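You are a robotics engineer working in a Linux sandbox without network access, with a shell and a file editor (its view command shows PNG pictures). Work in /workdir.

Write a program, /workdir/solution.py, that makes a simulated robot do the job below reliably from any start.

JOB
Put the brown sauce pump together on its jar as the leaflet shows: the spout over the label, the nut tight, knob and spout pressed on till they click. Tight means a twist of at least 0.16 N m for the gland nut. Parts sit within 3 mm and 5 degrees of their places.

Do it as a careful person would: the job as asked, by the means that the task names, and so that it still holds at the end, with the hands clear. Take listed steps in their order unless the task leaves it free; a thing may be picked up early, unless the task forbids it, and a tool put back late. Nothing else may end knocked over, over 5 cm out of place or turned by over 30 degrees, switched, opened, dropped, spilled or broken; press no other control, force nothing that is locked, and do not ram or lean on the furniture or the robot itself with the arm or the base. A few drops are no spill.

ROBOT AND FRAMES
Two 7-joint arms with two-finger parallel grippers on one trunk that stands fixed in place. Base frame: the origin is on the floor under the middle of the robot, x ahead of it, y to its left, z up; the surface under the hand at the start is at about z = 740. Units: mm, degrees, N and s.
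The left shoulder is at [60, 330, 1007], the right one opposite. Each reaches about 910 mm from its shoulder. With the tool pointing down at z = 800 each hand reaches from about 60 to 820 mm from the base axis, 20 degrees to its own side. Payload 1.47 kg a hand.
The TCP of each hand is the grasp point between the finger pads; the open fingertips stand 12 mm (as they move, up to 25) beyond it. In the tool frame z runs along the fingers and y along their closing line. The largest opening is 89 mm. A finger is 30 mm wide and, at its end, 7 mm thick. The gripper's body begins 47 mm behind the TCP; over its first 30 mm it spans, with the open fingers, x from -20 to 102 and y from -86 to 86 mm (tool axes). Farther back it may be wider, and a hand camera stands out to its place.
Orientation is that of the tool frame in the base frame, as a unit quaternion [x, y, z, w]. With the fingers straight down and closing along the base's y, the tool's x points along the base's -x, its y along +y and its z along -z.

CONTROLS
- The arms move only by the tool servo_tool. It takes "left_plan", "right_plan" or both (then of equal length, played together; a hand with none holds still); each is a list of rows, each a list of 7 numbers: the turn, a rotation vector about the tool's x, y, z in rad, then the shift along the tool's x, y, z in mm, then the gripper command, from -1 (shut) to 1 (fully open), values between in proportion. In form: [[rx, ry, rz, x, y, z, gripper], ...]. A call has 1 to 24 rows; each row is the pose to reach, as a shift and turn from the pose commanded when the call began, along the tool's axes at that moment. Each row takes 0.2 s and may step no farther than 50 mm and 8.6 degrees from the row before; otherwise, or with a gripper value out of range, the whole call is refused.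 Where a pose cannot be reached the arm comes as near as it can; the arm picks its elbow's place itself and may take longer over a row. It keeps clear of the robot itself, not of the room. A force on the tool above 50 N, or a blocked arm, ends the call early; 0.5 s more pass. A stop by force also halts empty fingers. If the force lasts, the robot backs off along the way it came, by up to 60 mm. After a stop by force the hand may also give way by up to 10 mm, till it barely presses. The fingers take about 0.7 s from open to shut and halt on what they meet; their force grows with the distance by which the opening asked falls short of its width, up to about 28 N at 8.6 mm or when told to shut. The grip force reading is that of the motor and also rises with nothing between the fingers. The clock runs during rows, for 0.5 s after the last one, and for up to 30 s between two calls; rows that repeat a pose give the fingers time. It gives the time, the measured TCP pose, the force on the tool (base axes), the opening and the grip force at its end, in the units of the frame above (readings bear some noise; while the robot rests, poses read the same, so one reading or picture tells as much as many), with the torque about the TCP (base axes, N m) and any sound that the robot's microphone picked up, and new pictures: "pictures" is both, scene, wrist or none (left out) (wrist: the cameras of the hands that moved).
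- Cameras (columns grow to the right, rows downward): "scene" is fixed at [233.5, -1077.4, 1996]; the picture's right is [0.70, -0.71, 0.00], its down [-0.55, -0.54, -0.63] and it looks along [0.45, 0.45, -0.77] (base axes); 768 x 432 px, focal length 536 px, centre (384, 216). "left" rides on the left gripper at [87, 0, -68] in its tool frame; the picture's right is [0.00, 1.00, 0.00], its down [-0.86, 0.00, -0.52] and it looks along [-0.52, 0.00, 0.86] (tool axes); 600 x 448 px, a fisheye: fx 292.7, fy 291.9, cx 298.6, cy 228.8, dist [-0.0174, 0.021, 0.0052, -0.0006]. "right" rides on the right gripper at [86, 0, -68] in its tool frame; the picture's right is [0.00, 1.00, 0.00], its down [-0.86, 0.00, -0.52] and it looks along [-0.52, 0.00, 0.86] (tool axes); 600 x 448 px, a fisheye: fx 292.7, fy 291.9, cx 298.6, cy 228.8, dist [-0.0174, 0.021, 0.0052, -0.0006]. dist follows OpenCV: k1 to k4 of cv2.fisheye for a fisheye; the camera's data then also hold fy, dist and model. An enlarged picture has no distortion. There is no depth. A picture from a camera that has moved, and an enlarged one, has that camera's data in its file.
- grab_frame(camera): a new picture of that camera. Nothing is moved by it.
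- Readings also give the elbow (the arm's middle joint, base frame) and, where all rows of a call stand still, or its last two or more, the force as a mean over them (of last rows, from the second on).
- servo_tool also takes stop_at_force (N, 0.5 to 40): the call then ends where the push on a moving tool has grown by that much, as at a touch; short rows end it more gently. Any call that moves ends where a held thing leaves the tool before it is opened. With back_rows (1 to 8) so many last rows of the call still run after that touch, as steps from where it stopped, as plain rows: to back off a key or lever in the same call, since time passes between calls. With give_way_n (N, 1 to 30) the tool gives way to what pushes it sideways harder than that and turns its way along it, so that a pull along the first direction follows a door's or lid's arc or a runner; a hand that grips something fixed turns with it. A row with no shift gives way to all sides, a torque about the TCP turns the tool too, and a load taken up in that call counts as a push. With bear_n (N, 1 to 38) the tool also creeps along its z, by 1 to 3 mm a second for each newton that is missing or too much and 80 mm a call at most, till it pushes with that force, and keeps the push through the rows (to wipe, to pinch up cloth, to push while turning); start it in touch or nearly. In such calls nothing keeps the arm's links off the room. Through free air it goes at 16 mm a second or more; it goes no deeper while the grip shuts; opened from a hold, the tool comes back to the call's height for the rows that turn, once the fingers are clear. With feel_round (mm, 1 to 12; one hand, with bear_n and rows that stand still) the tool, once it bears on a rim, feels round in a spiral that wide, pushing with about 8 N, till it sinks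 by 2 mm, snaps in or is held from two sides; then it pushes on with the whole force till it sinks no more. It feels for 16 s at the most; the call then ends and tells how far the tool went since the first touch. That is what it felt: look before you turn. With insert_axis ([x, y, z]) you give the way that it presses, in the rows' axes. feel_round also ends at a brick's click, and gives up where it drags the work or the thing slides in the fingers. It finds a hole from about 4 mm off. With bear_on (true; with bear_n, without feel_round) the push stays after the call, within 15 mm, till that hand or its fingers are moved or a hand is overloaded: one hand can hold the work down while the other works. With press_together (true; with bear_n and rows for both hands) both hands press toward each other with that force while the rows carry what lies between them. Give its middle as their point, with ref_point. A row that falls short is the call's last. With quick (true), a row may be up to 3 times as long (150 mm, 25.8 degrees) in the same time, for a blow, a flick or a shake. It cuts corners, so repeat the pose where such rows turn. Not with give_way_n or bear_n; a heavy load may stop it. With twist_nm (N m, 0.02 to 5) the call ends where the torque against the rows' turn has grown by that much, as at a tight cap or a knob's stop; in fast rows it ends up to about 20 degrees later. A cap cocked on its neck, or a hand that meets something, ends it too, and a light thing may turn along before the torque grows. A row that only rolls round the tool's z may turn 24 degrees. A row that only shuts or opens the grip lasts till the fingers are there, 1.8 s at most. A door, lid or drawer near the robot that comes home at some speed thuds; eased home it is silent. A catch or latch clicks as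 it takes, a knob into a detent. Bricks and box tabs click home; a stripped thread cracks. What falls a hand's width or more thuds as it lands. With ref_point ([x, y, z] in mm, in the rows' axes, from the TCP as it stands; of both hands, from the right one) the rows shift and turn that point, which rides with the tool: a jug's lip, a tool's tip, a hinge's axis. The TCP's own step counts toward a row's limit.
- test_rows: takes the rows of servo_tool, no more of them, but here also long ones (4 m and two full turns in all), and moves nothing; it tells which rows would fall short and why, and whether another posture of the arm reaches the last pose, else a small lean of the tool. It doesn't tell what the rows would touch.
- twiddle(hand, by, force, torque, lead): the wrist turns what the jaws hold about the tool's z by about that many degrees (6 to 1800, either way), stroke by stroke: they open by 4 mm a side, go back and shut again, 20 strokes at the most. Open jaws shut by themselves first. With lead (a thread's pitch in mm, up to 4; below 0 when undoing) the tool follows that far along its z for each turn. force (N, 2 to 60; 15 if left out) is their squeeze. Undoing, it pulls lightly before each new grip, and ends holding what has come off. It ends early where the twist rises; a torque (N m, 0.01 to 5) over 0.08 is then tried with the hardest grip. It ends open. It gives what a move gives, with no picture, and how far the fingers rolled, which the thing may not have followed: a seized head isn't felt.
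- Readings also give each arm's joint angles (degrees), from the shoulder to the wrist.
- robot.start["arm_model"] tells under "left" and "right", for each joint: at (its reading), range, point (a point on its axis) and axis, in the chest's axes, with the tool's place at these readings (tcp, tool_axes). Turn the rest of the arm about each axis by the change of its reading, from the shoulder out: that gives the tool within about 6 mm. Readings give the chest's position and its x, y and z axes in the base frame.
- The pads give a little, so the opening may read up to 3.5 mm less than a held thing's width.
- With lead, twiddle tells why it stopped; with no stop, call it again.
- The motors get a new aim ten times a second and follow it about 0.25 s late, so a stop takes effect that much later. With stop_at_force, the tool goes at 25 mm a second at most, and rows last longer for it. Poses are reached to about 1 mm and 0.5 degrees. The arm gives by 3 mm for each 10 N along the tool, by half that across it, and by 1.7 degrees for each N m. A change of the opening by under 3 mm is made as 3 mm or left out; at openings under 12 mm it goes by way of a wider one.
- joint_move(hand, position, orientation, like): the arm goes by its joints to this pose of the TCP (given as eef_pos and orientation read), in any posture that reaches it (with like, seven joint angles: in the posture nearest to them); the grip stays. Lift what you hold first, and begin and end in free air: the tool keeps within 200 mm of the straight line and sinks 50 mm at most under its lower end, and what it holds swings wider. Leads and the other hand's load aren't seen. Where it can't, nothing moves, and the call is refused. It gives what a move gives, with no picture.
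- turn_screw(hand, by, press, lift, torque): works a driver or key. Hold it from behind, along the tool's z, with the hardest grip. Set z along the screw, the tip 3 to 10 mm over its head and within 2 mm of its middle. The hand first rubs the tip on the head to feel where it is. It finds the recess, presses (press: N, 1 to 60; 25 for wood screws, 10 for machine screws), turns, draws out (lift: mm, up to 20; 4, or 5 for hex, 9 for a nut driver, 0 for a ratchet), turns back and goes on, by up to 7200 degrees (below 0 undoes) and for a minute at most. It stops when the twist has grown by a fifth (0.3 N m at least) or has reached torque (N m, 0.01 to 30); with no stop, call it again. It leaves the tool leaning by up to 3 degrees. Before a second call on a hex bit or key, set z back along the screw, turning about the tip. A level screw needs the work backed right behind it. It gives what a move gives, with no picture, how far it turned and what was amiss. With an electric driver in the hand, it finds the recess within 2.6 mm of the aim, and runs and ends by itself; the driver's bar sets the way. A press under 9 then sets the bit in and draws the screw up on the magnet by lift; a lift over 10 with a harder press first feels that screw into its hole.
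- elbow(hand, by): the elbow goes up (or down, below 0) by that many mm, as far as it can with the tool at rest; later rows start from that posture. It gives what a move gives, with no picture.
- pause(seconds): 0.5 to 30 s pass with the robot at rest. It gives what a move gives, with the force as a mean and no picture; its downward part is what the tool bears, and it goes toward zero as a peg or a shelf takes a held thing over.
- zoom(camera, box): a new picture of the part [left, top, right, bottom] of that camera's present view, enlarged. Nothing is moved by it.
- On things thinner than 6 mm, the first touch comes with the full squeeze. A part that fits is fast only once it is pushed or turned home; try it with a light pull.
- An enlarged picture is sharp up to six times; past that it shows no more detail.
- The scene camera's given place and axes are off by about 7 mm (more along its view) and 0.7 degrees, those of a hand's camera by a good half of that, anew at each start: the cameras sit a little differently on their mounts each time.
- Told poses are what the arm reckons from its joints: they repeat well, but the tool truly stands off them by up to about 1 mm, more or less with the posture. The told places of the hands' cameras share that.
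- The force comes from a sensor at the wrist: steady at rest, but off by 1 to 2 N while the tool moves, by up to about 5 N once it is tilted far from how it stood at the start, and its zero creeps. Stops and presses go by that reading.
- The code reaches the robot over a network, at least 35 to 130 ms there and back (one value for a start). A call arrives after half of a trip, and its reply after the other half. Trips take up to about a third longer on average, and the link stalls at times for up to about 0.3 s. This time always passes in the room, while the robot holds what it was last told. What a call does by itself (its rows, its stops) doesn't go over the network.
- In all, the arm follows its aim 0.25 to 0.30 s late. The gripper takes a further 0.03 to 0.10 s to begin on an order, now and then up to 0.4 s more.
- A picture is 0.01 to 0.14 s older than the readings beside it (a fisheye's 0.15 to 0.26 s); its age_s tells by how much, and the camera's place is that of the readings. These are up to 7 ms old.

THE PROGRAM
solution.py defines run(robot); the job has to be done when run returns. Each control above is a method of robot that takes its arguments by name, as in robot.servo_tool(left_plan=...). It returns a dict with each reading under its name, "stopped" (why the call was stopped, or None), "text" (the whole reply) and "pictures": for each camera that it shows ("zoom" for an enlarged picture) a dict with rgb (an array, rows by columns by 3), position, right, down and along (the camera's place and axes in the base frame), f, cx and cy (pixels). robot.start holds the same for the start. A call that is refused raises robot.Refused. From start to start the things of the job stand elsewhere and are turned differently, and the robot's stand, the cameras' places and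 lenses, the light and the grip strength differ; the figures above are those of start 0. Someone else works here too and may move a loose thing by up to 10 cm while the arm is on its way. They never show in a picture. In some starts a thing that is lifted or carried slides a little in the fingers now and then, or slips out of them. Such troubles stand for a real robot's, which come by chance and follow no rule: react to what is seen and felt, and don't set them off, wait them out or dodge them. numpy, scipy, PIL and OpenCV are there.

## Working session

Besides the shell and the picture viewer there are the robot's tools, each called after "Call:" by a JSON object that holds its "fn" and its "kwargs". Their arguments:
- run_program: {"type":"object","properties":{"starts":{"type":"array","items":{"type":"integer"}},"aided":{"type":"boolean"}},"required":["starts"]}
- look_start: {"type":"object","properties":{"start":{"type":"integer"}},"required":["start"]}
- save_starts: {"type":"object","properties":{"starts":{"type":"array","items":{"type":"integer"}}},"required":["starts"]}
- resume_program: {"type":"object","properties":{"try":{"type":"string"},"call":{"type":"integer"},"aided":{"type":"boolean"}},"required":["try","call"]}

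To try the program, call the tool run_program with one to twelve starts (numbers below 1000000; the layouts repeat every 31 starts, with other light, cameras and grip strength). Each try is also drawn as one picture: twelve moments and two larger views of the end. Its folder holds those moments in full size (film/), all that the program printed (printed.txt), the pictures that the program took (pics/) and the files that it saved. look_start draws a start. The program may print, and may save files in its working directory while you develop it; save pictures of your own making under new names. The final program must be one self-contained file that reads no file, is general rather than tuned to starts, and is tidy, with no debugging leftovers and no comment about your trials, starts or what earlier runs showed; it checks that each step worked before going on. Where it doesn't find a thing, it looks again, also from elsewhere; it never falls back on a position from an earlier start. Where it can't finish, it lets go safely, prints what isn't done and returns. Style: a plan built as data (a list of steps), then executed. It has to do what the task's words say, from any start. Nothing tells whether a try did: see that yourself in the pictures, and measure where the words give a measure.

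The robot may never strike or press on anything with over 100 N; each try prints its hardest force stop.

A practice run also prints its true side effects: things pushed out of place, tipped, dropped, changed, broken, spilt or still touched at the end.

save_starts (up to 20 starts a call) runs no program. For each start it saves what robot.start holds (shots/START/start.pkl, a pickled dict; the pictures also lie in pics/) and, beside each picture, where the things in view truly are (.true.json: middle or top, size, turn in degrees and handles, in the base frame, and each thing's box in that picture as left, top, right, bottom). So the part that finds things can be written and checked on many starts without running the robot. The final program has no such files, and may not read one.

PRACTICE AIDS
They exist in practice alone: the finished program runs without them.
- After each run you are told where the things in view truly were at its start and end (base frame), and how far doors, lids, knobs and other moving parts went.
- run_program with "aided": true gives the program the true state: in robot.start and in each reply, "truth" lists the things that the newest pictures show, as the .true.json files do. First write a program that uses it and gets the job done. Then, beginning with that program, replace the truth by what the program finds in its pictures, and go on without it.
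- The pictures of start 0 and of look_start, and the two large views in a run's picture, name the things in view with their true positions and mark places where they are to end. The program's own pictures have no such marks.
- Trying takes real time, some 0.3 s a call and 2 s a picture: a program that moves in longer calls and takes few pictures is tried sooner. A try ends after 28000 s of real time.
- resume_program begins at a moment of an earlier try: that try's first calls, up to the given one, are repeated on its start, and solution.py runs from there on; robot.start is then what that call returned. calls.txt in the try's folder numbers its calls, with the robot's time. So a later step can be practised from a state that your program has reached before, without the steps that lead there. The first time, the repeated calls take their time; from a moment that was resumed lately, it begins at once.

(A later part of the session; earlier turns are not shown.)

```bash
cd /workdir && cat dev/a_vision.py dev/b_hand.py
```

```text
from collections import namedtuple
from contextlib import suppress
from dataclasses import dataclass
from functools import cached_property
from itertools import product

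import cv2
import numpy as np
from scipy.optimize import least_squares
from scipy.spatial.transform import Rotation

UP = np.array([0.0, 0.0, 1.0])


# ---------------------------------------------------------------- geometry

class Pose:
    """A rigid placement: rotation matrix R and position p in mm."""

    def __init__(self, p=(0, 0, 0), R=None):
        self.p = np.array(p, float)
        self.R = np.eye(3) if R is None else np.array(R, float)

    def __mul__(self, other):
        return Pose(self(other.p), self.R @ other.R)

    def __call__(self, points):
        return np.asarray(points, float) @ self.R.T + self.p

    def inverse(self):
        return Pose(-self.R.T @ self.p, self.R.T)

    def shifted(self, by):
        return Pose(self.p + by, self.R)

    def nudged(self, step):
        """Shifted by step[:3] and turned about its own origin by step[3:] degrees."""
        return Pose(self.p + step[:3], turn(step[3:]) @ self.R)

    def step_to(self, other):
        """The step by which this pose is nudged to the other."""
        return np.r_[other.p - self.p, Rotation.from_matrix(other.R @ self.R.T).as_rotvec(degrees=True)]

    def distance(self, other):
        """The largest difference from another pose, in mm or degrees."""
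        return np.abs(self.step_to(other)).max()

    def turned_about(self, pivot, degrees):
        """Turned about a point that is given in its own frame."""
        return (self * Pose(pivot)).nudged([0, 0, 0, *degrees]) * Pose(pivot).inverse()

    def turned(self, yaws, pivot=(0, 0, 0)):
        """This pose turned by each of the yaws."""
        return [self.turned_about(pivot, [0, 0, yaw]) for yaw in yaws]

    @property
    def yaw(self):
        return np.degrees(np.arctan2(-self.R[0, 1], self.R[1, 1]))

    @property
    def heading(self):
        """The yaw of a tool that points down with its x the way that this pose's z leans."""
        return np.degrees(np.arctan2(-self.R[1, 2], -self.R[0, 2]))

    @property
    def tilt(self):
        return np.degrees(np.arccos(np.clip(self.R[2, 2], -1, 1)))


def turn(degrees):
    return Rotation.from_rotvec(np.asarray(degrees, float), degrees=True).as_matrix()


def upright(p, yaw=0.0):
    return Pose(p, turn([0, 0, yaw]))


def pointing_down(p, yaw=0.0):
    return Pose(p, turn([0, 0, yaw]) @ np.diag([-1.0, 1.0, -1.0]))


def leaning(p, yaw, lean):
    """A tool that points down and then leans about its closing line; a positive lean raises the camera."""
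    return pointing_down(p, yaw) * Pose(R=turn([0, lean, 0]))


def wrap(angle, period=360.0):
    return (angle + period / 2) % period - period / 2


def unit(v):
    return v / (np.linalg.norm(v, axis=-1, keepdims=True) + 1e-12)


def apart(a, b):
    """The level distance between two points."""
    return float(np.hypot(a[0] - b[0], a[1] - b[1]))


def ring(radius, height):
    a = np.radians(np.arange(0, 360, 45))
    return np.stack([radius * np.cos(a), radius * np.sin(a), height + 0 * a], 1)


def best(options):
    """The choice with the highest merit, of pairs of merit and choice."""
    return max(options, key=lambda option: option[0])[1]


def fingertip(width):
    """How far the fingertips stand beyond the TCP: they swing on 55 mm links."""
    return np.sqrt(55.0 ** 2 - (width / 2 - 9.0) ** 2) - 29.5


# ---------------------------------------------------------------- shapes
# A shape gives the points and directions of the edges that it shows to an eye.

class Turned:
    """A solid of revolution. Its (radius, height) profile runs from the foot up and over the top."""

    def __init__(self, *profile, at=(0, 0, 0), plain=()):
        self.profile = np.array(profile, float)
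        self.at = np.array(at, float)
        self.plain, self.top = plain, self.profile[:, 1].max()
        self.section = np.zeros((4 * int(self.profile[:, 1].max()) + 9, 4 * int(self.profile[:, 0].max()) + 9), np.uint8)
        cv2.fillPoly(self.section, [np.round(self.profile * 4 + [0, 2]).astype(np.int32)], 1)
        self.section = cv2.erode(self.section, np.ones((3, 3), np.uint8))

    def edges(self, eye, spacing):
        eye = eye - self.at
        sides = np.roll(self.profile, -1, 0) - self.profile
        normals = unit(sides[:, ::-1] * [1, -1])
        points, directions = [], []
        for i, (r, z) in enumerate(self.profile):
            if r > 0 and i not in self.plain:
                a = np.linspace(0, 2 * np.pi, max(12, int(2 * np.pi * r / spacing)), endpoint=False)
                radial = np.stack([np.cos(a), np.sin(a), 0 * a], 1)
                ring = r * radial + z * UP
                below, above = (((n[0] * radial + n[1] * UP) * (eye - ring)).sum(1) > 0 for n in normals[[i - 1, i]])
                shown = (below != above) | (below & above & (normals[i - 1] @ normals[i] < 0.65))
                points.append(ring[shown])
                directions.append(np.cross(UP, radial[shown]))
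            if abs(sides[i, 0]) < 0.01 and sides[i, 1] > 4 and np.hypot(*eye[:2]) > 2 * r > 0:
                heights = np.arange(z + 1, z + sides[i, 1] - 0.9, spacing)[:, None]
                for sign in (1, -1):
                    a = np.arctan2(eye[1], eye[0]) + sign * np.arccos(r / np.hypot(*eye[:2]))
                    points.append([r * np.cos(a), r * np.sin(a), 0] + heights * UP)
                    directions.append(0 * heights + UP)
        return np.vstack(points) + self.at, np.vstack(directions)

    def outside(self, points):
        """How far points lie outside the solid, seen from above."""
        return np.linalg.norm((points - self.at)[..., :2], axis=-1) - self.profile[:, 0].max()

    def contains(self, points):
        q = points - self.at
        rows = np.clip(np.round(q[..., 2] * 4 + 2), 0, self.section.shape[0] - 1).astype(int)
        columns = np.clip(np.round(np.hypot(q[..., 0], q[..., 1]) * 4), 0, self.section.shape[1] - 1).astype(int)
        return self.section[rows, columns] > 0


class Block:
    """An upright box with round corners; with a wall's thickness, an open one with a round rim."""

    def __init__(self, half_x, half_y, corner, foot, top, wall=0.0):
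        self.core = np.array([half_x - corner, half_y - corner, 0.0])
        self.corner, self.foot, self.top, self.wall = corner, foot, top, wall

    def outline(self, spacing):
        """Points round the box at height 0, and the outward direction at each."""
        bases, outward = [], []
        for along, across in (np.eye(3)[[0, 1]], np.eye(3)[[1, 0]]):
            steps = np.linspace(-1, 1, int(self.core @ along / spacing) + 2)[:, None] * self.core * along
            for sign in (1, -1):
                bases.append(steps + sign * self.core * across)
                outward.append(0 * steps + sign * across)
        a = np.radians([30, 60, 120, 150, 210, 240, 300, 330])
        outward.append(np.stack([np.cos(a), np.sin(a), 0 * a], 1))
        bases.append(np.sign(outward[-1]) * self.core)
        return np.vstack(bases) + self.corner * np.vstack(outward), np.vstack(outward)

    def edges(self, eye, spacing):
        rim, outward = self.outline(spacing)
        directions = np.cross(UP, outward)
        facing = (unit(eye - rim) * outward).sum(1) > 0.15
        edges = [(rim[facing] + self.foot * UP, directions[facing])]
        if self.wall:
            bead = rim - self.wall / 2 * outward + (self.top - self.wall / 2) * UP
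            sideways = unit(np.cross(directions, eye - bead))
            for flank in (sideways, -sideways):
                shown = flank[:, 2] > -0.3
                edges.append(((bead + self.wall / 2 * flank)[shown], directions[shown]))
        else:
            edges.append((rim + self.top * UP, directions))
        return (np.vstack(v) for v in zip(*edges))

    def outside(self, points):
        """How far points lie outside the box, seen from above."""
        return np.linalg.norm(np.maximum(np.abs(points[..., :2]) - self.core[:2], 0), axis=-1) - self.corner

    def contains(self, points):
        return (self.outside(points) < -0.4) & (points[..., 2] > self.foot - 3) & (points[..., 2] < self.top - 0.4 - 2 * self.wall)


class Pipe:
    """A round tube along a chain of points."""

    def __init__(self, radius, *path):
        self.radius, self.path = radius, np.array(path, float)

    def edges(self, eye, spacing):
        points, directions = [], []
        for a, b in zip(self.path, self.path[1:]):
            count = max(1, int(np.linalg.norm(b - a) / spacing))
            middles = a + (np.arange(count)[:, None] + 0.5) / count * (b - a)
            sideways = np.cross(unit(b - a), unit(eye - middles))
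            clear = np.linalg.norm(sideways, axis=1) > 0.3
            for sign in (1, -1):
                points.append((middles + sign * self.radius * unit(sideways))[clear])
                directions.append((0 * middles + unit(b - a))[clear])
        return np.vstack(points), np.vstack(directions)

    def contains(self, points):
        inside = np.zeros(points.shape[:-1], bool)
        for a, b in zip(self.path, self.path[1:]):
            t = np.clip((points - a) @ (b - a) / ((b - a) @ (b - a)), 0, 1)
            inside |= np.linalg.norm(points - a - t[..., None] * (b - a), axis=-1) < self.radius - 0.4
        return inside


class Sphere:
    """A mirror ball. It shows its outline and, more plainly, the horizon."""

    def __init__(self, radius):
        self.radius = radius

    def edges(self, eye, spacing):
        centre = self.radius * UP
        sight = unit(eye - centre)
        a = np.linspace(0, 2 * np.pi, 24, endpoint=False)[:, None]
        u = unit(np.cross(sight, [0.0, 1.0, 0.2]))
        outline = np.cos(a) * u + np.sin(a) * np.cross(sight, u)
        horizon = unit(sight + np.hstack([np.cos(a), np.sin(a), 0 * a - 0.07]))
        return (centre + self.radius * np.vstack([outline, horizon]),
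                np.vstack([unit(np.roll(loop, -1, 0) - np.roll(loop, 1, 0)) for loop in (outline, horizon)]))

    def contains(self, points):
        return np.zeros(points.shape[:-1], bool)


def hidden(shapes, points, eye):
    """Which of the points the shapes hide from the eye."""
    steps = np.cumsum(np.linspace(0.6, 4.0, 60))[:, None, None]
    sight = points + steps * unit(eye - points)
    return np.any([shape.contains(sight).any(0) for shape in shapes], 0)


# ---------------------------------------------------------------- pictures

class View:
    """A hand camera's picture, with the pose of the tool and of the camera on it."""

    def __init__(self, picture, tool, mount, width):
        self.lens, self.tool, self.mount, self.width = picture, tool, mount, width
        self.rgb = picture["rgb"]
        smooth = cv2.GaussianBlur(np.sqrt(self.rgb.astype(np.float32) + 6), (0, 0), 1.1)
        self.slopes = [cv2.Sobel(smooth, cv2.CV_32F, dx, 1 - dx, scale=1 / 8) for dx in (1, 0)]
        self.interest = np.ones(self.rgb.shape[:2], np.float32)
        self.grain = max(0.02, float(np.percentile(np.sqrt(sum(s ** 2 for s in self.slopes).sum(2)), 35)))

    @property
    def eye(self):
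        return self.tool(self.mount.p)

    def pixels(self, points, mount=None):
        return project(self.lens, (self.tool * (mount or self.mount)).inverse()(points))

    def sample(self, image, pixels):
        flat = pixels.reshape(-1, 2).astype(np.float32)
        padded = np.resize(flat, (-(-len(flat) // 1000), 1000, 2))
        values = cv2.remap(image, padded, None, cv2.INTER_LINEAR)
        return values.reshape(padded.shape[0] * 1000, -1)[:len(flat)].reshape(*pixels.shape[:-1], -1)

    def brightness(self, points):
        return np.median(self.sample(self.rgb, self.pixels(points)).sum(1))

    def contrast(self, pixels, normals):
        """The change of colour across and along edges, in units of the picture's grain."""
        du, dv = (self.sample(s, pixels) for s in self.slopes)
        nu, nv = normals[..., :1], normals[..., 1:]
        return (np.linalg.norm(du * nu + dv * nv, axis=-1) / self.grain,
                np.linalg.norm(dv * nu - du * nv, axis=-1) / self.grain)

    def edge_field(self, blur):
        """The directions of the picture's edges as double angles, scaled from 0 to 1 by how plain they are."""
        smooth = cv2.GaussianBlur(np.sqrt(self.rgb.astype(np.float32) + 6), (0, 0), blur)
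        du, dv = (cv2.Sobel(smooth, cv2.CV_32F, dx, 1 - dx, scale=2.5 * blur / 8) for dx in (1, 0))
        scale = self.interest / ((du * du + dv * dv).sum(2) + 1)
        return np.dstack([(du * du - dv * dv).sum(2) * scale, 2 * (du * dv).sum(2) * scale])

    def corners(self):
        """How strongly the picture changes in all directions round each pixel, from 0 to 1."""
        change = sum(cv2.cornerMinEigenVal(np.sqrt(plane.astype(np.float32) + 6), 9) for plane in cv2.split(self.rgb))
        return np.clip(change / 6, 0, 1) ** 0.4 * self.interest

    def discount(self, points, radius):
        """Makes a search pay little heed to what lies within some pixels of the points."""
        for pixel in self.pixels(points).astype(int).tolist():
            cv2.circle(self.interest, pixel, radius, 0.2, -1)

    def likeness(self, colour):
        """How like a colour each pixel is, from 0 to 1. Hue counts for much and brightness for little."""
        mix = np.array([[1 / 3, 1 / 3, 1 / 3], [1, -1, 0], [0, -1, 1]]) / [[0.55], [0.15], [0.17]]
        gap = np.log((cv2.blur(self.rgb, (3, 3)) + 10.0) / (np.array(colour) + 10.0)) @ mix.T
        return np.exp(-(gap ** 2).sum(2) / 2).astype(np.float32)

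    def normals(self, points, directions):
        """The pixels of edge points, the edges' normals there, and the pixels per mm."""
        pixels = self.pixels(points)
        along = unit(self.pixels(points + 0.1 * directions) - pixels)
        across = unit(np.cross(directions, points - self.eye))
        normals = along[..., ::-1] * [1, -1]
        return pixels, normals, np.abs(((self.pixels(points + across) - pixels) * normals).sum(-1)) + 1e-6

    def sees(self, points):
        """Which points lie in the picture, and not behind the gripper."""
        pixels = self.pixels(points)
        size = np.array(self.rgb.shape[1::-1])
        clear = ((pixels > 4) & (pixels < size - 5)).all(-1)
        eye, ray = self.mount.p, self.tool.inverse()(points) - self.mount.p
        clear &= unit(ray) @ self.mount.R[:, 2] > 0.48
        tip = fingertip(self.width)
        for x in (15.5, 8.0, 0.0, -8.0, -15.5):
            t = (x - eye[0]) / np.minimum(ray[..., 0], -1e-6)
            y, z = np.abs(eye[1] + t * ray[..., 1]) - self.width / 2, eye[2] + t * ray[..., 2]
            finger = (y > -0.6) & (((y < 8) & (z < tip + 0.8)) | ((y < 15) & (z < tip - 7)))
            clear &= ~((t < 1) & (finger | ((y > -3) & (z < tip - 36)) | (z < -38)))
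        return clear


def project(lens, points):
< truncated lines 342-345 >
...ius, points[..., 2])
        scale = angle * np.polyval([*lens["dist"][::-1], 1.0], angle ** 2) / radius
    else:
        scale = 1 / np.maximum(points[..., 2], 1e-3)
    focal = [lens["f"], lens.get("fy", lens["f"])]
    return points[..., :2] * scale[..., None] * focal + [lens["cx"] - 0.5, lens["cy"] - 0.5]


def shown_edges(shapes, pose, view, spacing, screens=()):
    """The edges of a thing that a view shows, in the thing's frame. Screens are (shapes, pose) in the way."""
    eye = pose.inverse()(view.eye)
    points, directions = (np.vstack(v) for v in zip(*(shape.edges(eye, spacing) for shape in shapes)))
    keep = view.sees(pose(points)) & ~hidden(shapes, points, eye)
    for screen, place in screens:
        keep &= ~hidden(screen, (place.inverse() * pose)(points), place.inverse()(view.eye))
    return points[keep], directions[keep]


def match_edges(shapes, pose, view, reach, screens=()):
    """Pairs each edge point of a thing with the best edge of the picture within reach (mm)."""
    points, directions = shown_edges(shapes, pose, view, 1.5, screens)
    if not len(points):
        return points, np.zeros((0, 2)), np.zeros((0, 2)), np.zeros(0), np.zeros(0)
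    pixels, normals, scale = view.normals(pose(points), directions @ pose.R.T)
    span = np.maximum(reach * scale, 1.8)[:, None]
    steps = np.linspace(-1, 1, 2 * int(span.max() * 1.5) + 3)
    across, along = view.contrast(pixels[:, None] + (span * steps)[..., None] * normals[:, None], normals[:, None])
    peak = np.zeros(across.shape, bool)
    peak[:, 1:-1] = (across[:, 1:-1] >= across[:, :-2]) & (across[:, 1:-1] > across[:, 2:])
    merit = np.where(peak & (across > 2.5) & (across > 1.8 * along), np.sqrt(across) * np.exp(-steps ** 2), 0)
    top, rows = np.clip(merit.argmax(1), 1, len(steps) - 2), np.arange(len(points))
    a, b, c = (across[rows, top + k] for k in (-1, 0, 1))
    offset = steps[top] + np.clip((a - c) / np.minimum(2 * (a - 2 * b + c), -1e-6), -1, 1) * (steps[1] - steps[0])
    weight = np.where(merit[rows, top] > 0, np.minimum(b / 8, 1.0), 0.0)
    return points, pixels + span * offset[:, None] * normals, normals, scale, weight


Fit = namedtuple("Fit", "pose support count")


def plainest(fits):
    """The fit that the pictures bear out best."""
    return max(fits, key=lambda fit: fit.count * (fit.support - 0.4))


def fit_edges(shapes, start, views, slack, reach=2.0, screens=(), pivot=(0, 0, 0), mount_slack=(0,) * 6):
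    """Fits a thing's edges to the views. With mount_slack, it also corrects the camera's mount in them.

    A slack is the expected error of the six values of a pose, which turns about the pivot; zero holds a value fixed.
    The support is the share of the edges that were found.
    """
    slack = np.array([slack, mount_slack], float)
    free, pivot, mount = slack > 0, Pose(pivot), views[0].mount

    def placed(x):
        steps = np.zeros(slack.shape)
        steps[free] = x * slack[free]
        return (start * pivot).nudged(steps[0]) * pivot.inverse(), mount.nudged(steps[1])

    def misses(pose, camera, view, points, targets, normals, scale):
        return ((view.pixels(pose(points), camera) - targets) * normals).sum(1) / scale

    def residuals(x, matches, tolerance):
        poses, terms = placed(x), [x]
        for *match, weight in matches:
            miss = misses(*poses, *match) / tolerance
            terms.append(np.sqrt(weight) * miss / np.sqrt(1 + miss ** 2 / 2))
        return np.concatenate(terms)

    x = np.zeros(free.sum())
    while True:
        pose, camera = placed(x)
        for view in views:
            view.mount = camera
        matches = [(view, *match_edges(shapes, pose, view, max(reach, 0.7), screens)) for view in views]
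        if reach < 0.5:
            break
        x = least_squares(residuals, x, args=(matches, max(reach / 3, 0.2)), xtol=1e-4, ftol=1e-4, max_nfev=12).x
        reach *= 0.65
    found = np.concatenate([(np.abs(misses(pose, camera, *m[:-1])) < np.maximum(0.4, 0.7 / m[4])) & (m[5] > 0)
                            for m in matches])
    return Fit(pose, found.sum() / max(len(found), 15), len(found))


def sweep(thing, view, poses, radius, step, count=3, screens=()):
    """The likeliest places of a thing, shifted from one of the poses by up to radius, with their scores."""
    blur = max(0.55 * step * view.lens["f"] / np.linalg.norm(poses[0].p - view.eye), 1.0)
    field = view.edge_field(blur)
    likeness = view.likeness(thing.colour) if thing.colour else None
    tiles = int(radius / 40) + 1
    middles = (np.arange(tiles) + 0.5) / tiles * 2 * radius - radius
    span = np.arange(-round(radius / tiles / step), round(radius / tiles / step) + 1) * step
    offsets = np.array([[x, y, 0] for x in span for y in span])
    results = []
    for pose in (pose.shifted([x, y, 0]) for x in middles for y in middles for pose in poses):
        points, directions = shown_edges(thing.shapes, pose, view, max(thing.radius / 6, 2.0), screens)
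        if len(points) < 10:
            continue
        u, v = view.normals(pose(points), directions @ pose.R.T)[1].T
        along = view.sample(field, view.pixels(pose(points) + offsets[:, None]))
        scores = (along * np.stack([u * u - v * v, 2 * u * v], 1)).sum((1, 2)) / (len(points) + 10)
        patch = thing.coloured_at(pose)
        if patch is not None:
            scores *= 0.25 + 0.75 * view.sample(likeness, view.pixels(pose(patch) + offsets[:, None])).mean((1, 2))
        results += [(scores[k], pose.shifted(offsets[k])) for k in np.argsort(-scores)[:25]]
    found = []
    for score, pose in sorted(results, key=lambda result: -result[0]):
        if score > 0.08 and len(found) < count and all(thing.mismatch(pose, other) > 3 * step for _, other in found):
            found.append((score, pose))
    return found


# ---------------------------------------------------------------- hands

class Setback(Exception):
    """Something has not worked out; the step may be tried again."""


class Hand:
    """One arm with its gripper and camera."""

    FULL_OPENING = 89.0
    CARRYING_STEP = 10.0  # mm a row
    LEANS = (-28, 75)     # how far it may lean close above the table
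    POSTURE = [20, -20, -15, 120, -5, 78, -150]
    GIVE = np.array([0.15, 0.15, 0.3])  # mm for each N, along the tool's axes

    def __init__(self, robot, name):
        self.robot, self.name = robot, name
        self.side = 1 if name == "left" else -1
        self.shoulder = np.array([60.0, 330.0 * self.side, 1007.0])
        self.doubt = np.array([1, 1, 4, 0.5, 0.5, 0])  # what a fit has to allow for till the camera's mount is measured
        self.lens = robot.start["pictures"][name]
        self.part = self.hold = None  # what it holds, and that thing's pose in the tool's frame
        self.clicked = False          # whether a click has been heard since it took that thing
        self.read(robot.start, 1.0)
        self.opening = self.FULL_OPENING if self.width > 85 else 0.0 if self.squeeze > 10 else self.width
        axes = np.stack([self.lens[k] for k in ("right", "down", "along")], 1)
        self.mount = self.pose.inverse() * Pose(self.lens["position"], Rotation.from_matrix(axes).as_matrix())

    def read(self, reply, trust):
        """Takes a reply's readings, and draws the reckoned commanded pose toward them by the share trust."""
        self.reply = reply
        self.clicked |= any("snap" in line or "click" in line for line in reply["text"].splitlines() if "heard" in line)
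        self.pose = Pose(reply[self.name + "_eef_pos"], Rotation.from_quat(reply[self.name + "_orientation"]).as_matrix())
        self.force = np.array(reply[self.name + "_force"], float)
        self.torque = np.array(reply[self.name + "_wrist_torque"], float)
        self.twisted = abs(reply[self.name + "_joint angles"][2]) > 45  # the upper arm has crept round
        self.width, self.squeeze = reply[self.name + "_grip_width"], reply[self.name + "_grip_force"]
        unloaded = self.pose * Pose(-self.GIVE * (self.force @ self.pose.R))
        aim = getattr(self, "aim", unloaded)
        self.aim = aim.nudged(aim.step_to(unloaded) * (trust if aim.distance(unloaded) < 2.5 else 1.0))
        return reply

    def bearing(self, point):
        """The direction of a point from the shoulder."""
        return np.degrees(np.arctan2(point[1] - self.shoulder[1], point[0] - self.shoulder[0]))

    def easy_yaw(self, point):
        """A yaw that the wrist reaches over a point, with the camera on the robot's side of it."""
        return self.side * max(20.0, self.side * self.bearing(point) + 25.0)

    def above(self, point, height):
        return pointing_down([*point[:2], height], self.easy_yaw(point))

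    def winding(self, pose):
        """How far the wrist is turned from the middle of its range at a pose."""
        return wrap(pose.yaw - self.bearing(pose.p) - 168.0 * self.side)

    def yaw_of(self, pose):
        """A pose's yaw, counted through the range that the wrist turns in."""
        return self.winding(pose) + self.bearing(pose.p) + 168.0 * self.side

    def reach_left(self, pose):
        """How much farther from the shoulder the tool could stand."""
        wrist = pose([0, 0, -247]) - self.shoulder
        return 76.0 + np.sqrt(max(645.0 ** 2 - wrist[2] ** 2, 0.0)) - np.hypot(*wrist[:2])

    def within_reach(self, pose):
        return pose.shifted(unit((self.shoulder - pose.p) * [1, 1, 0]) * max(0.0, 12.0 - self.reach_left(pose)))

    def raised(self, pose, height):
        """The pose at this height or above, drawn in as far as the reach asks for."""
        return self.within_reach(pose.shifted(UP * max(height - pose.p[2], 0)))

    def outline(self, opening):
        """Points on the fingers, their links, the camera and the wrist, in the tool's frame."""
        tip = fingertip(opening)
        fingers = [(x, side * (opening / 2 + y), z) for x in (-15, 0, 15) for side in (1, -1)
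                   for y, z in ((0, tip), (7, tip), (15, tip - 10), (22, -8), (41, -47))]
        body = [(x, y, z) for y in (-25, 0, 25)
                for x, z in ((-20, -47), (20, -47), (60, -47), (102, -50), (110, -80), (-52, -78), (-52, -112))]
        return np.vstack([fingers, body, *(ring(48, z) for z in range(-110, -300, -35))])

    @property
    def points(self):
        """Points on the hand and on what it holds, in the tool's frame."""
        return np.vstack([self.outline(self.part.width), self.hold(self.part.points)]) if self.part else self.outline(0)

    def hang(self, pose):
        """How far the hand and what it holds reach below the TCP at a pose."""
        return -(self.points @ pose.R[2]).min()

    @property
    def emptied(self):
        """Whether the fingers have closed farther than the held thing allows."""
        return bool(self.part) and self.width < self.part.width - 4

    def suits(self, part, hold):
        """Whether a part that is held so could be fitted. Held by its side, the spout faces the right way for one arm only."""
        return part is not SPOUT or self.side * hold.R[2, 0] > -0.5

    def play(self, poses, **options):
        """Sends poses as rows, with the present opening."""
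        grip = float(np.clip(2 * self.opening / self.FULL_OPENING - 1, -1, 1))
        for first in range(0, len(poses), 24):
            steps = [self.aim.inverse() * pose for pose in poses[first:first + 24]]
            rows = [[*Rotation.from_matrix(s.R).as_rotvec().tolist(), *s.p.tolist(), grip] for s in steps]
            reply = self.robot.servo_tool(**{self.name + "_plan": rows}, **options)
            self.aim = poses[first + len(rows) - 1]
            self.read(reply, 1.0 if reply["stopped"] or "bear_n" in options or "give_way_n" in options else 0.35)
            if reply["stopped"]:
                break
            if "out of reach" in reply["text"] and self.aim.distance(poses[first + len(rows) - 1]) > 1:
                raise Setback(f"the {self.name} arm does not reach that far")
        return reply

    def line(self, start, end, step, swing):
        """The poses along a straight line, turning the way that the wrist's range allows."""
        spin = self.yaw_of(end) - self.yaw_of(start)
        lean = Rotation.from_matrix((turn([0, 0, spin]) @ start.R).T @ end.R).as_rotvec(degrees=True)
        count = int(max(np.linalg.norm(end.p - start.p) / step, (abs(spin) + np.linalg.norm(lean)) / swing)) + 1
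        return [Pose(start.p + (end.p - start.p) * t, turn([0, 0, spin * t]) @ start.R @ turn(lean * t))
                for t in np.arange(1, count + 1) / count]

    def move(self, *targets, step=40.0, swing=7.5, **options):
        """Goes through the targets; True if it got there. A stop that the options don't ask for is a setback."""
        if self.part:
            step, swing = min(step, self.CARRYING_STEP), min(swing, 5.0)
        poses = [pose for a, b in zip((self.aim, *targets), targets) for pose in self.line(a, b, step, swing)]
        stopped = self.play(poses, **options)["stopped"]
        if self.emptied:
            raise Setback(f"the {self.part.name} has slipped out of the fingers")
        if stopped and not options:
            raise Setback(f"the {self.name} arm was stopped: {stopped}")
        return not stopped

    def shift(self, by, **options):
        return self.move(self.aim.shifted(by), **options)

    def settle(self, target, tolerance=0.35):
        """Goes to a pose and corrects till the readings agree with it."""
        self.move(target, step=10)
        for _ in range(6):
            if apart(self.pose.p, target.p) < tolerance:
                break
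            self.move(target)

    def unwind(self, target):
        """Goes to a pose by the joints, into the posture from which the wrist turns freely."""
        self.read(self.robot.joint_move(hand=self.name, position=target.p.tolist(), like=self.POSTURE,
                                        orientation=Rotation.from_matrix(target.R).as_quat().tolist()), 1.0)

    def open_to(self, opening):
        self.opening = opening
        return self.play([self.aim])

    def rest(self, seconds=0.5):
        return self.read(self.robot.pause(seconds=seconds), 0.0)

    def look(self, point=None, radius=None):
        """A picture at rest: the whole view, or enlarged to show a ball of this radius round the point."""
        self.rest()
        if point is None:
            picture = self.robot.grab_frame(camera=self.name)["pictures"][self.name]
        else:
            seen = (self.pose * self.mount).inverse()(point)
            half = int(np.clip(radius * self.lens["f"] / np.linalg.norm(seen), 50, 150))
            size = np.array(self.lens["rgb"].shape[1::-1])
            u, v = np.clip(project(self.lens, seen), half, size - half).astype(int).tolist()
            picture = self.robot.zoom(camera=self.name, box=[u - half, v - half, u + half, v + half])["pictures"]["zoom"]
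        return View(picture, self.pose, self.mount, self.width)
```

```bash
cd /workdir && cat dev/c_things.py; sed -n 1,330p dev/d_job.py
```

```text
# ---------------------------------------------------------------- the things of the job

TABLE = 740.0
FALLEN = 28.0  # a thing that tilts more than this no longer stands


@dataclass(frozen=True, eq=False)
class Thing:
    """A thing in its own frame: the origin is under its middle, and z is up as the leaflet shows it."""

    name: str
    shapes: tuple
    radius: float
    height: float
    colour: tuple = None        # its colour ...
    patch: np.ndarray = None    # ... at these points where it stands
    flank: np.ndarray = None    # ... and at these where it has fallen over
    period: float = 0.0         # the turn after which it looks the same; 0 if it is round
    wobble: float = 0.0         # how far it may lean where it is kept, in degrees
    support: float = 0.6        # the share of its edges that a true sighting shows
    width: float = 0.0          # the opening at which it is held
    tips: tuple = (0, 0, 0)     # where the fingertips come to
    rocks: tuple = (0, 0)       # how far it may tip between the fingers, sideways and forward, in degrees
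    soft: bool = False
    rests: tuple = (0,)         # the tilts at which it can come to rest
    waist: float = 0.0          # the height at which it is taken when it has fallen over
    holes: tuple = ()           # a board's holes and pegs

    @property
    def opening(self):
        """How far the fingers open to take it and to let it go."""
        return max(2 * self.radius if self.soft else self.width, 12) + 16

    @cached_property
    def points(self):
        """Points all over it."""
        eyes = 900 * np.vstack([np.eye(3), -np.eye(3)]) + 5
        return np.vstack([[0, 0, 0]] + [tuple(shape.edges(eye, 5.0))[0] for shape in self.shapes for eye in eyes])

    @cached_property
    def marks(self):
        """The points at which a picture of it shows corners."""
        if not isinstance(self.shapes[0], Block):
            return self.points
        beyond = np.abs(self.points[1:, :2]) > self.shapes[0].core[:2] + 0.1
        return np.vstack([self.points[1:][beyond[:, 0] == beyond[:, 1]], *(ring(8, 0) + hole for hole in self.holes)])

    @cached_property
    def middle(self):
        return (self.points.min(0) + self.points.max(0)) / 2

    @cached_property
    def size(self):
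        """The radius of the ball round its middle that holds it."""
        return np.linalg.norm(self.points - self.middle, axis=1).max()

    def gap(self, points):
        """How far points, given in its frame, lie from it."""
        shape = self.shapes[0]
        level = shape.outside(points) if isinstance(shape, Block) else np.hypot(*(points - self.middle).T[:2]) - self.radius
        return np.maximum(level, np.abs(points[:, 2] - self.height / 2) - self.height / 2)

    def coloured_at(self, pose):
        """The points that show its colour in a pose, if there are any."""
        return self.patch if pose.tilt < FALLEN else self.flank

    def belied(self, pose, view):
        """Whether a view lacks its colour where a pose would put it. Things without a flank vary too much."""
        points = self.coloured_at(pose)
        if self.flank is None or points is None:
            return False
        return view.sample(view.likeness(self.colour), view.pixels(pose(points))).mean() < 0.1

    def mismatch(self, one, other):
        """How far its foot or its top moves between two poses."""
        ends = [[0, 0, 0], [0, 0, self.height]]
        return np.linalg.norm(one(ends) - other(ends), axis=1).max()

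    def resting(self, point, tilt):
        """The poses in which it rests at a tilt, with its middle over a point of a level surface."""
        tilted = Pose(R=turn([0, tilt, 0]))
        pose = tilted.shifted(point - [*tilted(self.middle)[:2], tilted(self.points)[:, 2].min()])
        count = int(np.clip(1.1 * self.size, 24, 60)) if tilt % 180 or self.period else 1
        return pose.turned(np.arange(count) * 360 / count, self.middle)


SPOUT_PATH = ([(0, 0, 27.6)] + [(0, 13.6 * (np.cos(a) - 1), 57.4 + 13.6 * np.sin(a)) for a in np.radians([0, 22, 45, 68, 90])]
              + [(0, -49.9 - 14.2 * np.sin(a), 56.8 + 14.2 * np.cos(a)) for a in np.radians([0, 23, 47, 70])] + [(0, -68, 48.5)])

PEG_BOARD = Thing("peg board", (Block(110, 140, 9, 0, 20),), 178, 20, (87, 111, 127), ring(95, 20), period=180,
                  holes=((55, 0, 20), (55, 0, 35), (55, 90, 20), (-55, 101, 20)))
DRYING_BOARD = Thing("drying board", (Block(110, 140, 9, 0, 20),), 178, 20, (87, 111, 127), ring(95, 20), period=180,
                     holes=((50, -90, 20), (-50, -100, 20)))
JAR = Thing("jar", (Block(52.5, 67.5, 8.5, 1, 95, 4.8),), 86, 95, (184, 167, 129), ring(35, 94), period=180, support=0.45, width=5)
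LID = Thing("lid", (Block(54, 69, 9, 8.4, 11.2), Turned((16, 11.2), (19.7, 11.2), (18.8, 28), (16, 28), at=(0, 22, 0)),
                    Turned((6, 11.2), (10.3, 11.2), (10.3, 23.8), (6, 23.8), at=(0, -40, 0))),
            88, 28, (152, 144, 125), ring(48, 11.2), period=360, support=0.5, width=40, tips=(0, 22, 14), rocks=(0, 1))
SEAL = Thing("seal", (Turned((13.4, 0), (15.5, 0), (15.5, 8.4), (18.6, 8.4), (18.6, 10.5), (13.4, 10.5)),),
             18.6, 10.5, (181, 82, 70), ring(16, 10.5), ring(16, 5), support=0.75, width=10.5, tips=(0, 0, 4), soft=True, rests=(0, 70, 180), waist=5)
BARREL = Thing("barrel", (Turned((4, 0), (11.2, 0), (12.7, 2), (12.7, 100.3), (18.1, 100.3), (18.1, 103.1), (12.7, 103.1),
                                 (12.7, 115), (9.6, 115), (9.6, 4)),),
               18.1, 115, (16, 15, 12), ring(4, 115), support=0.55, width=25, tips=(0, 0, 104.8), rocks=(0, 1), rests=(0, 87), waist=60)
BALL = Thing("ball", (Sphere(7),), 7, 14, (110, 98, 80), ring(2.5, 13), ring(2.5, 13), support=0.65, width=14, tips=(0, 0, 3.5))
SPRING = Thing("spring", (Turned((7.3, 1.8), (8.8, 1.8), (8.8, 59), (7.3, 59)),), 9, 60, support=0.65, width=18, tips=(0, 0, 41), rocks=(0, 1), rests=(0, 90), waist=30)
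PLUNGER = Thing("plunger", (Turned((0, 0), (9.05, 0), (9.05, 13.2), (5, 13.2), (5, 97.4), (3.8, 99), (0, 99)),),
                9, 99, (238, 235, 208), flank=ring(5, 6.5), wobble=2.0, support=0.65, width=10, tips=(0, 0, 78), rocks=(0, 1), rests=(0, 93), waist=55)
GUIDE = Thing("rod guide", (Turned((5.55, 0), (9.1, 0), (9.1, 7.2), (12.85, 7.2), (12.85, 15.55), (5.55, 15.55)),),
              12.85, 15.55, (238, 235, 208), ring(9, 15.55), ring(8, 11), support=0.75, width=25.6, tips=(0, 0, 8), rests=(0, 62, 90, 180), waist=11)
NUT = Thing("gland nut", (Turned((20, 0), (24.8, 0), (24.8, 37), (24.2, 37), (24.2, 40), (6, 40), (6, 36), (20, 36), plain=(3,)),),
            25, 40, (54, 52, 46), ring(16, 40), width=49.4, tips=(0, 0, 24), rests=(0, 90, 180), waist=20)
KNOB = Thing("knob", (Turned((5, 0), (11, 0), (11, 12), (18.95, 15), (18.95, 22.8), (17, 25.6), (10, 27.5), (0, 28), (0, 15)),),
             19, 28, (112, 67, 43), ring(10, 27), ring(10, 18), support=0.75, width=37.8, tips=(0, 0, 13), rocks=(3, 1.5), rests=(0, 62, 90, 180), waist=18.5)
SPOUT = Thing("spout", (Turned((0, 0), (5.6, 0), (5.6, 10.4), (9.5, 10.4), (9.5, 26.6), (5, 27.6), (0, 27.6), plain=(5,)),
                        Pipe(5, *SPOUT_PATH)),
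              45, 76, period=360, wobble=2.0, support=0.65, width=10, tips=(0, -3, 54), rocks=(0, 1), rests=(-96, 96), waist=46)

# Where the boards' pegs and holes hold the parts, in the boards' frames.
HOMES = {
    LID: (DRYING_BOARD, Pose([20, 45, 20])),
    BALL: (DRYING_BOARD, Pose([50, -90, 27])),
    SEAL: (PEG_BOARD, Pose([-70, -100, 20])),
    GUIDE: (PEG_BOARD, Pose([0, -100, 20])),
    KNOB: (PEG_BOARD, Pose([68, -95, 20])),
    NUT: (PEG_BOARD, Pose([-50, -25, 20])),
    SPRING: (PEG_BOARD, Pose([55, 0, 20])),
    PLUNGER: (PEG_BOARD, Pose([55, 90, 6])),
    SPOUT: (PEG_BOARD, Pose([-55, 101, 11.5], turn([9, 0, 0]))),
}


# ---------------------------------------------------------------- the job

WORK_SPOT = np.array([395.0, 35.0, TABLE])
JAR_YAW = -90.0  # the label faces the robot
ENTERED = 4.5    # a part that has come this far past a rim is inside it
TWIST = 0.3      # N m on the nut
PRESS = 30.0     # N; the most that a push fit gets
ATTEMPTS = 10
MOUNT_SLACK = np.array([4, 4, 4, 0.5, 0.5, 0.5])

# The offsets by which a part feels round for its opening. The aim is least sure along the camera's view, which is x.
PROBES = sorted((np.array([0.6 * (i + j % 2 / 2), 0.52 * j, 0]) for i in range(-4, 5) for j in range(-3, 4)),
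                key=lambda offset: np.hypot(offset[0], 1.6 * offset[1]))[:25]

Area = namedtuple("Area", "near far right")


@dataclass(frozen=True)
class Fitting:
    """How a part goes in. Each place is a host and a point for the part's foot, in that host's frame."""

    seat: tuple         # the place where it belongs
    gates: tuple        # the place of each rim that it has to pass, from the top down
    drop: float = 0.0   # how far above its seat it is let go
    click: bool = False
    sighting: tuple = (0, 0, 45)  # from the first gate to where it is held for aiming


FITTINGS = {
    LID: Fitting((JAR, (0, 0, 87)), [(JAR, (0, 0, 95))], sighting=(0, 110, 45)),
    SEAL: Fitting((LID, (0, 22, 20.3)), [(LID, (0, 22, 28))], drop=4),
    BARREL: Fitting((LID, (0, 22, -69.3)), [(SEAL, (0, 0, 10.5))]),
    BALL: Fitting((BARREL, (0, 0, 4)), [(BARREL, (0, 0, 115))], drop=108.5),
    SPRING: Fitting((BARREL, (0, 0, 6.3)), [(BARREL, (0, 0, 115))], drop=71),
    PLUNGER: Fitting((BARREL, (0, 0, 66.3)), [(BARREL, (0, 0, 115))]),
    GUIDE: Fitting((BARREL, (0, 0, 107.8)), [(PLUNGER, (0, 0, 99)), (BARREL, (0, 0, 115))]),
    NUT: Fitting((LID, (0, 22, 26)), [(PLUNGER, (0, 0, 63))], sighting=(0, 0, 115)),
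    KNOB: Fitting((PLUNGER, (0, 0, 87)), [(PLUNGER, (0, 0, 99))], click=True, sighting=(0, 0, 55)),
    SPOUT: Fitting((LID, (0, -40, 13.4)), [(LID, (0, -40, 23.8))], click=True, sighting=(-30, 0, 70)),
}
SUNK = (BALL, SPRING)         # the parts that drop to the bottom of the barrel
TIGHT_NUT = Pose([0, 22, 20])  # in the lid's frame


class Job:
    def __init__(self, robot):
        self.robot = robot
        self.left, self.right = Hand(robot, "left"), Hand(robot, "right")
        self.poses = {}    # where each thing was last known to be
        self.astray = {}   # the parts that may lie anyhow, with the point at which they were let go or lost
        self.built = []    # the jar and what has been put on it
        self.area = None   # the free part of the table: its near edge, the leaflet's foot and its right end
        self.balked = []   # the grips that the hand was stopped on its way to
        self.to_click = {part for part, fitting in FITTINGS.items() if fitting.click}
        self.setbacks = 0  # in the present step; choices vary more with each

    # ---- room to move

    def others(self, hand):
        """Points all over the known things that a hand does not hold."""
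        return np.vstack([pose(thing.points) for thing, pose in self.poses.items() if thing is not hand.part])

    def skyline(self, hand, *poses):
        """The height at which a hand, with what it holds, passes over everything."""
        return max(self.others(hand)[:, 2].max(), 860.0) + 22.0 + max(hand.hang(pose) for pose in poses)

    def floor(self, points):
        """The height of the table, board or lid under each point."""
        levels = np.full(len(points), TABLE)
        for thing in (PEG_BOARD, DRYING_BOARD, *self.built[1:2]):
            for shape in thing.shapes:
                levels[shape.outside(self.poses[thing].inverse()(points)) < 1.5] = self.poses[thing].p[2] + shape.top
        return levels

    def room(self, points, *ignored):
        """The least distance from the points to the known things and to the sides of the free area, which lean away."""
        x, y, z = points.T
        gaps = [(np.minimum(self.area.far - x, y - self.area.right) + (z - TABLE) / 3).min()]
        for thing, pose in self.poses.items():
            if thing not in ignored:
                gaps.append(thing.gap(pose.inverse()(points)).min())
        return min(gaps)

    def low_route(self, hand, target):
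        """The way for a held part: rising no sooner and no farther than the things on the way ask for."""
        things, own = self.others(hand), hand.points
        things = things[things[:, 2] > TABLE + 22]
        line, route, height = hand.line(hand.aim, target, 19, 9.5), [], hand.aim.p[2]
        for here, ahead in zip([hand.aim] + line, line):
            offsets = own @ ahead.R.T
            radii, distances = np.hypot(*offsets[:, :2].T), np.hypot(*(things - here.p)[:, :2].T)
            order = np.argsort(distances)
            tops = np.maximum.accumulate(np.r_[TABLE + 20, things[order, 2]])[np.searchsorted(distances[order], radii + 35)]
            needed = (tops - offsets[:, 2] + 15 + 0.2 * np.minimum(radii, 100)).max()
            if needed > max(height, here.p[2]):
                route.append(hand.raised(here, needed))
            height = max(height, needed)
            route.append(hand.raised(ahead, height))
        return route

    def travel(self, hand, target):
        """Goes up, across, and down to the target."""
        if hand.part:
            hand.move(*self.low_route(hand, target), target)
        else:
            height = max(self.skyline(hand, hand.aim, target), min(hand.aim.p[2], target.p[2]))
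            hand.move(*(hand.raised(pose, height) for pose in [hand.aim] + hand.line(hand.aim, target, 115, 21)), target)

    def park(self, hand):
        place = hand.above([380, 400 * hand.side], 1050)
        if hand.aim.distance(place) > 10:
            self.travel(hand, place)
        if hand.twisted:
            with suppress(self.robot.Refused):
                hand.unwind(place)

    def partner(self, hand):
        return self.right if hand is self.left else self.left

    def take_turn(self, hand):
        """Gives one hand the room."""
        self.park(self.partner(hand))
        if hand.twisted:
            self.park(hand)
        return hand

    def hand_for(self, point):
        return self.take_turn(self.left if point[1] > 60 else self.right)

    def hover(self, hand, pose):
        """Goes to a pose for looking, or as much higher as the things below ask for."""
        pose = hand.within_reach(pose)
        while self.room(pose(hand.outline(hand.opening)), hand.part) < 15:
            pose = hand.within_reach(pose.shifted(10 * UP))
        self.travel(hand, pose)

    # ---- finding things

    def screens(self, thing, hand=None):
        """What may hide a thing from a hand's camera."""
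        others = [(other.shapes, self.poses[other]) for other in self.built if other is not thing]
        return others + ([(hand.part.shapes, hand.pose * hand.hold)] if hand and hand.part else [])

    def note(self, thing, pose):
        """Records a thing's pose; what rides on it goes along."""
        riders = [part for part, (board, _) in HOMES.items() if board is thing and part not in self.built]
        if thing in self.built[:2]:
            riders = self.built
        change = pose * self.poses[thing].inverse()
        for rider in riders:
            self.poses[rider] = change * self.poses[rider]
        self.poses[thing] = pose
        self.astray.pop(thing, None)

    def recognise(self, hand, thing, guess):
        """The pose of a thing near the guess, from a close look where the hand stands; None if it isn't there."""
        view = hand.look(guess([0, 0, thing.height / 2]), max(thing.radius, thing.height / 2) + 25)
        screens = self.screens(thing, hand)
        yaws = np.arange(-8, 9, 2) if thing.period else [0]
        slack = hand.doubt + [2, 2, 1 if thing.radius > 50 else 0, thing.wobble, thing.wobble, 2 if thing.period else 0]
        options = []
        for score, pose in sweep(thing, view, guess.turned(yaws), 20, 1.5 if thing.period else 1.0, 2, screens):
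            fit = fit_edges(thing.shapes, pose, [view], slack, (2.2 if thing.period else 1.6) + hand.doubt[2] / 3, screens)
            if fit.support >= thing.support and not thing.belied(fit.pose, view):
                options.append((score + fit.support - 0.01 * min(apart(fit.pose.p, guess.p), 5), fit.pose))
        return best(options) if options else None

    def inspect(self, hand, thing, guess):
        yaw = guess.yaw - 90 if thing is SPOUT else hand.easy_yaw(guess.p)
        height = max(guess.p[2] + thing.height + 80, 885, self.skyline(hand, pointing_down(guess.p)) if hand.part else 0)
        self.hover(hand, pointing_down([*guess.p[:2], height], yaw) * Pose([-20, 0, 0]))
        return self.recognise(hand, thing, guess)

    def candidates(self, hand, thing):
        """Likely poses of a thing: where it was, and then what views of the surroundings suggest."""
        yield self.poses[thing]
        for shift in ([-40, 0, 0], [-40, 90 * hand.side, 0], [-120, -50 * hand.side, 0]):
            last = self.poses[thing]
            self.hover(hand, hand.above(last.p + shift, 1060))
            view = hand.look()
            yaws = np.arange(-45, 46, 4) if thing.period else [0]
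            for _, pose in sweep(thing, view, last.turned(yaws), 140, np.clip(thing.radius / 10, 1.5, 5), 2, self.screens(thing, hand)):
                yield pose

    def find(self, hand, thing):
        for guess in self.candidates(hand, thing):
            pose = self.inspect(hand, thing, guess)
            if pose:
                self.note(thing, pose)
                return pose
        raise Setback(f"the {thing.name} is not to be seen")

    def survey(self):
        """Finds the boards, the jar and the barrel from above."""
        shift = np.r_[np.random.uniform(-40, 40, 2), 0] if self.poses else np.zeros(3)
        views = {}
        for hand, y in ((self.left, 330), (self.right, -160)):
            hand.opening = hand.FULL_OPENING
            hand.unwind(pointing_down(shift + [500, y, 1130], 10 * hand.side))
            views[hand] = hand.look()
        board_yaws = np.arange(-135, -44, 3)
        self.poses = {}
        for thing, hands, middle, radius, yaws, step in (
                (DRYING_BOARD, [self.left], [640, 310], 200, board_yaws, 6),
                (PEG_BOARD, [self.right], [630, -160], 200, board_yaws, 6),
                (JAR, [self.left, self.right], [630, 80], 200, np.arange(0, 180, 5), 5),
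                (BARREL, [self.left], [470, 400], 230, [0], 2.5)):
            found = [result for hand in hands for result in sweep(thing, views[hand], Pose([*middle, TABLE]).turned(yaws), radius, step, 1)]
            if not found:
                raise Setback(f"the {thing.name} is not to be seen")
            self.poses[thing] = best(found)
        for part, (board, home) in HOMES.items():
            self.poses[part] = self.poses[board] * home
        x, y, _ = self.poses[DRYING_BOARD].p
        self.area = Area(near=x - 430, far=x + 175, right=y - 880)

    def true_camera(self, thing):
        """Measures how a camera sits on its hand, by looking at a round thing from five sides."""
        hand = self.hand_for(self.poses[thing].p)
        hand.opening = hand.FULL_OPENING
        told, level = hand.mount, self.poses[thing].p[2]
        start = self.poses[thing] = upright([*self.find(hand, thing).p[:2], level])
        top = UP * thing.height
        views, spots, x = [], [], np.zeros(8)

        def residuals(x):
            misses = [(view.pixels(start.p + top + [*x[6:], 0], told.nudged(x[:6])) - spot)
                      * np.linalg.norm(view.eye - start.p - top) / view.lens["f"] for view, spot in zip(views, spots)]
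            return np.r_[np.concatenate(misses) / 0.4, x[:6] / MOUNT_SLACK]

        for turned, height, sideways in ((0, 140, 0), (0, 40, 0), (90, 100, 60), (180, 140, 0), (180, 40, 0)):
            place = start.shifted([*x[6:], 0])
            tool = pointing_down(place.p + top + UP * height, hand.easy_yaw(place.p) + turned * hand.side)
            hand.move(hand.within_reach(tool * Pose([0, sideways, 0])))
            view = hand.look(place.p + top, 40)
            view.mount = told.nudged(x[:6])
            found = sweep(thing, view, [place], 22, 1.0, 1)
            if not found:
                raise Setback(f"the {thing.name} is no longer in its place")
            views.append(view)
            spots.append(view.pixels(found[0][1].p + top))
            x = least_squares(residuals, x).x
        views[0].mount = told.nudged(x[:6])
        fit = fit_edges(thing.shapes, start.shifted([*x[6:], 0]), views, [2, 2, 0, 0, 0, 0], 1.2, mount_slack=MOUNT_SLACK)
        if fit.support < thing.support or np.abs(residuals(x)[:-6]).max() > 5:
            raise Setback(f"the views of the {thing.name} don't agree")
        hand.mount, hand.doubt, self.poses[thing] = views[0].mount, np.zeros(6), fit.pose

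    # ---- parts that are not where they were

    def overview(self, point):
        hand = self.hand_for(point)
        hand.opening = hand.FULL_OPENING
        self.hover(hand, hand.above(point, 1050))
        return hand.look()

    def see_board(self, board):
        """Measures anew where a board lies."""
        last = self.poses[board]
        view = self.overview(last.p)
        for _, pose in sweep(board, view, last.turned(range(-45, 46, 3)), 120, 5, 1):
            fit = fit_edges(board.shapes, pose, [view], [5, 5, 0, 0, 0, 3], 6)
            if fit.support > board.support:
                self.note(board, fit.pose)

    def leads(self, view, part):
        """Where a view shows something that is not accounted for and might be the part, the likeliest first."""
        for thing, pose in self.poses.items():
            if thing is not part:
                view.discount(pose(thing.points), 3)
                view.discount(pose(thing.marks), 9)
        span = np.arange(-220, 221, 4.0)
        grid = np.array([[x, y, 0] for x in span for y in span]) + [*view.eye[:2], 0]
        near = max(self.area.near, 210)
        grid = grid[(near < grid[:, 0]) & (grid[:, 0] < self.area.far) & (grid[:, 1] > self.area.right + 50)]
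        grid[:, 2] = self.floor(grid)
        jar = self.poses[JAR].inverse()
        grid = grid[view.sees(grid) & ~hidden(JAR.shapes, jar(grid), jar(view.eye))]
        strengths, leads = view.sample(view.corners(), view.pixels(grid))[:, 0], []
        for _ in range(5):
            k = strengths.argmax()
            slope = (view.eye - grid[k]) * [1, 1, 0] / (view.eye - grid[k])[2]
            rests = [pose.shifted(slope * (pose(part.middle) - grid[k])[2])
                     for tilt in part.rests for pose in part.resting(grid[k], tilt)]
            for score, pose in sweep(part, view, rests, part.size + 4, np.clip(part.size / 15, 1.5, 4), 1):
                leads.append((score * strengths[k], pose(part.middle)))
            strengths[np.linalg.norm(grid - grid[k], axis=1) < max(part.size, 20)] = 0
        return sorted((lead for lead in leads if lead[1][0] > near), key=lambda lead: -lead[0])

    def identify(self, part, point, views, expected):
        """The pose of a part near a point, however it lies, from close views; None if it isn't there."""
        levels = np.unique(self.floor(point + np.vstack([ring(0.7 * part.size, 0), [0, 0, 0]])))
        screens, spin, options = self.screens(part), 0 if part is BALL else 6, []

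        def refine(pose, views, rise, lean, reach=2.5):
            return fit_edges(part.shapes, pose, views, [3, 3, rise, lean, lean, spin], reach, screens, part.middle)

        near = [pose for pose in expected if apart(pose(part.middle), point) < 25]
        for order in (views, views[::-1]):
            starts = list(near) if order is views else []
            for tilts in ((0, 12, 25), (45, 65), (85, 105, 155)) if near else ():
                askew = [pose.turned_about(part.middle, turn([0, 0, heading]) @ [0, tilt, 0])
                         for pose, tilt in product(near, tilts) for heading in range(0, 360, 20 if tilt else 360)]
                starts += [pose for _, pose in sweep(part, order[0], askew, 15, 1.5, 2, screens)]
            for level, tilt in product(levels, part.rests):
                rests = part.resting(np.r_[point[:2], level], tilt)
                found = sweep(part, order[0], rests, 20, max(part.size / 45, 1.5), 3 if rests[1:] else 2, screens)
                starts += [pose for _, pose in found]
            for pose in starts:
                options.append((0.0, refine(pose, views, 0, 0)))
                if part is not BALL:
                    fit = refine(refine(refine(pose, order[:1], 1, 6).pose, order[:2], 6, 6, 3.0).pose, views, 6, 6)
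                    points = fit.pose(part.points)
                    options.append((0.05 + 0.01 * min(abs((points[:, 2] - self.floor(points)).min()), 10), fit))
        for _, fit in sorted(options, key=lambda option: option[1].count * (0.3 + option[0] - option[1].support)):
            seated = part.mismatch(fit.pose, self.seat(part)) < 8  # its host's edges look much like its own there
            needed = part.support * (1.05 if seated else 0.55 if part is SPRING else 0.78)
            unhidden = sum(len(shown_edges(part.shapes, fit.pose, view, 1.5)[0]) for view in views)
            if fit.support > needed and (seated or fit.count > 0.45 * unhidden) and not all(part.belied(fit.pose, view) for view in views):
                return fit.pose
        return None

    def examine(self, part, point, expected, again=False):
        """Looks for a part near a point from four sides."""
        hand = self.hand_for(point)
        hand.opening = hand.FULL_OPENING
        views = []
        for turned in (0, 20, 80, 100):
```

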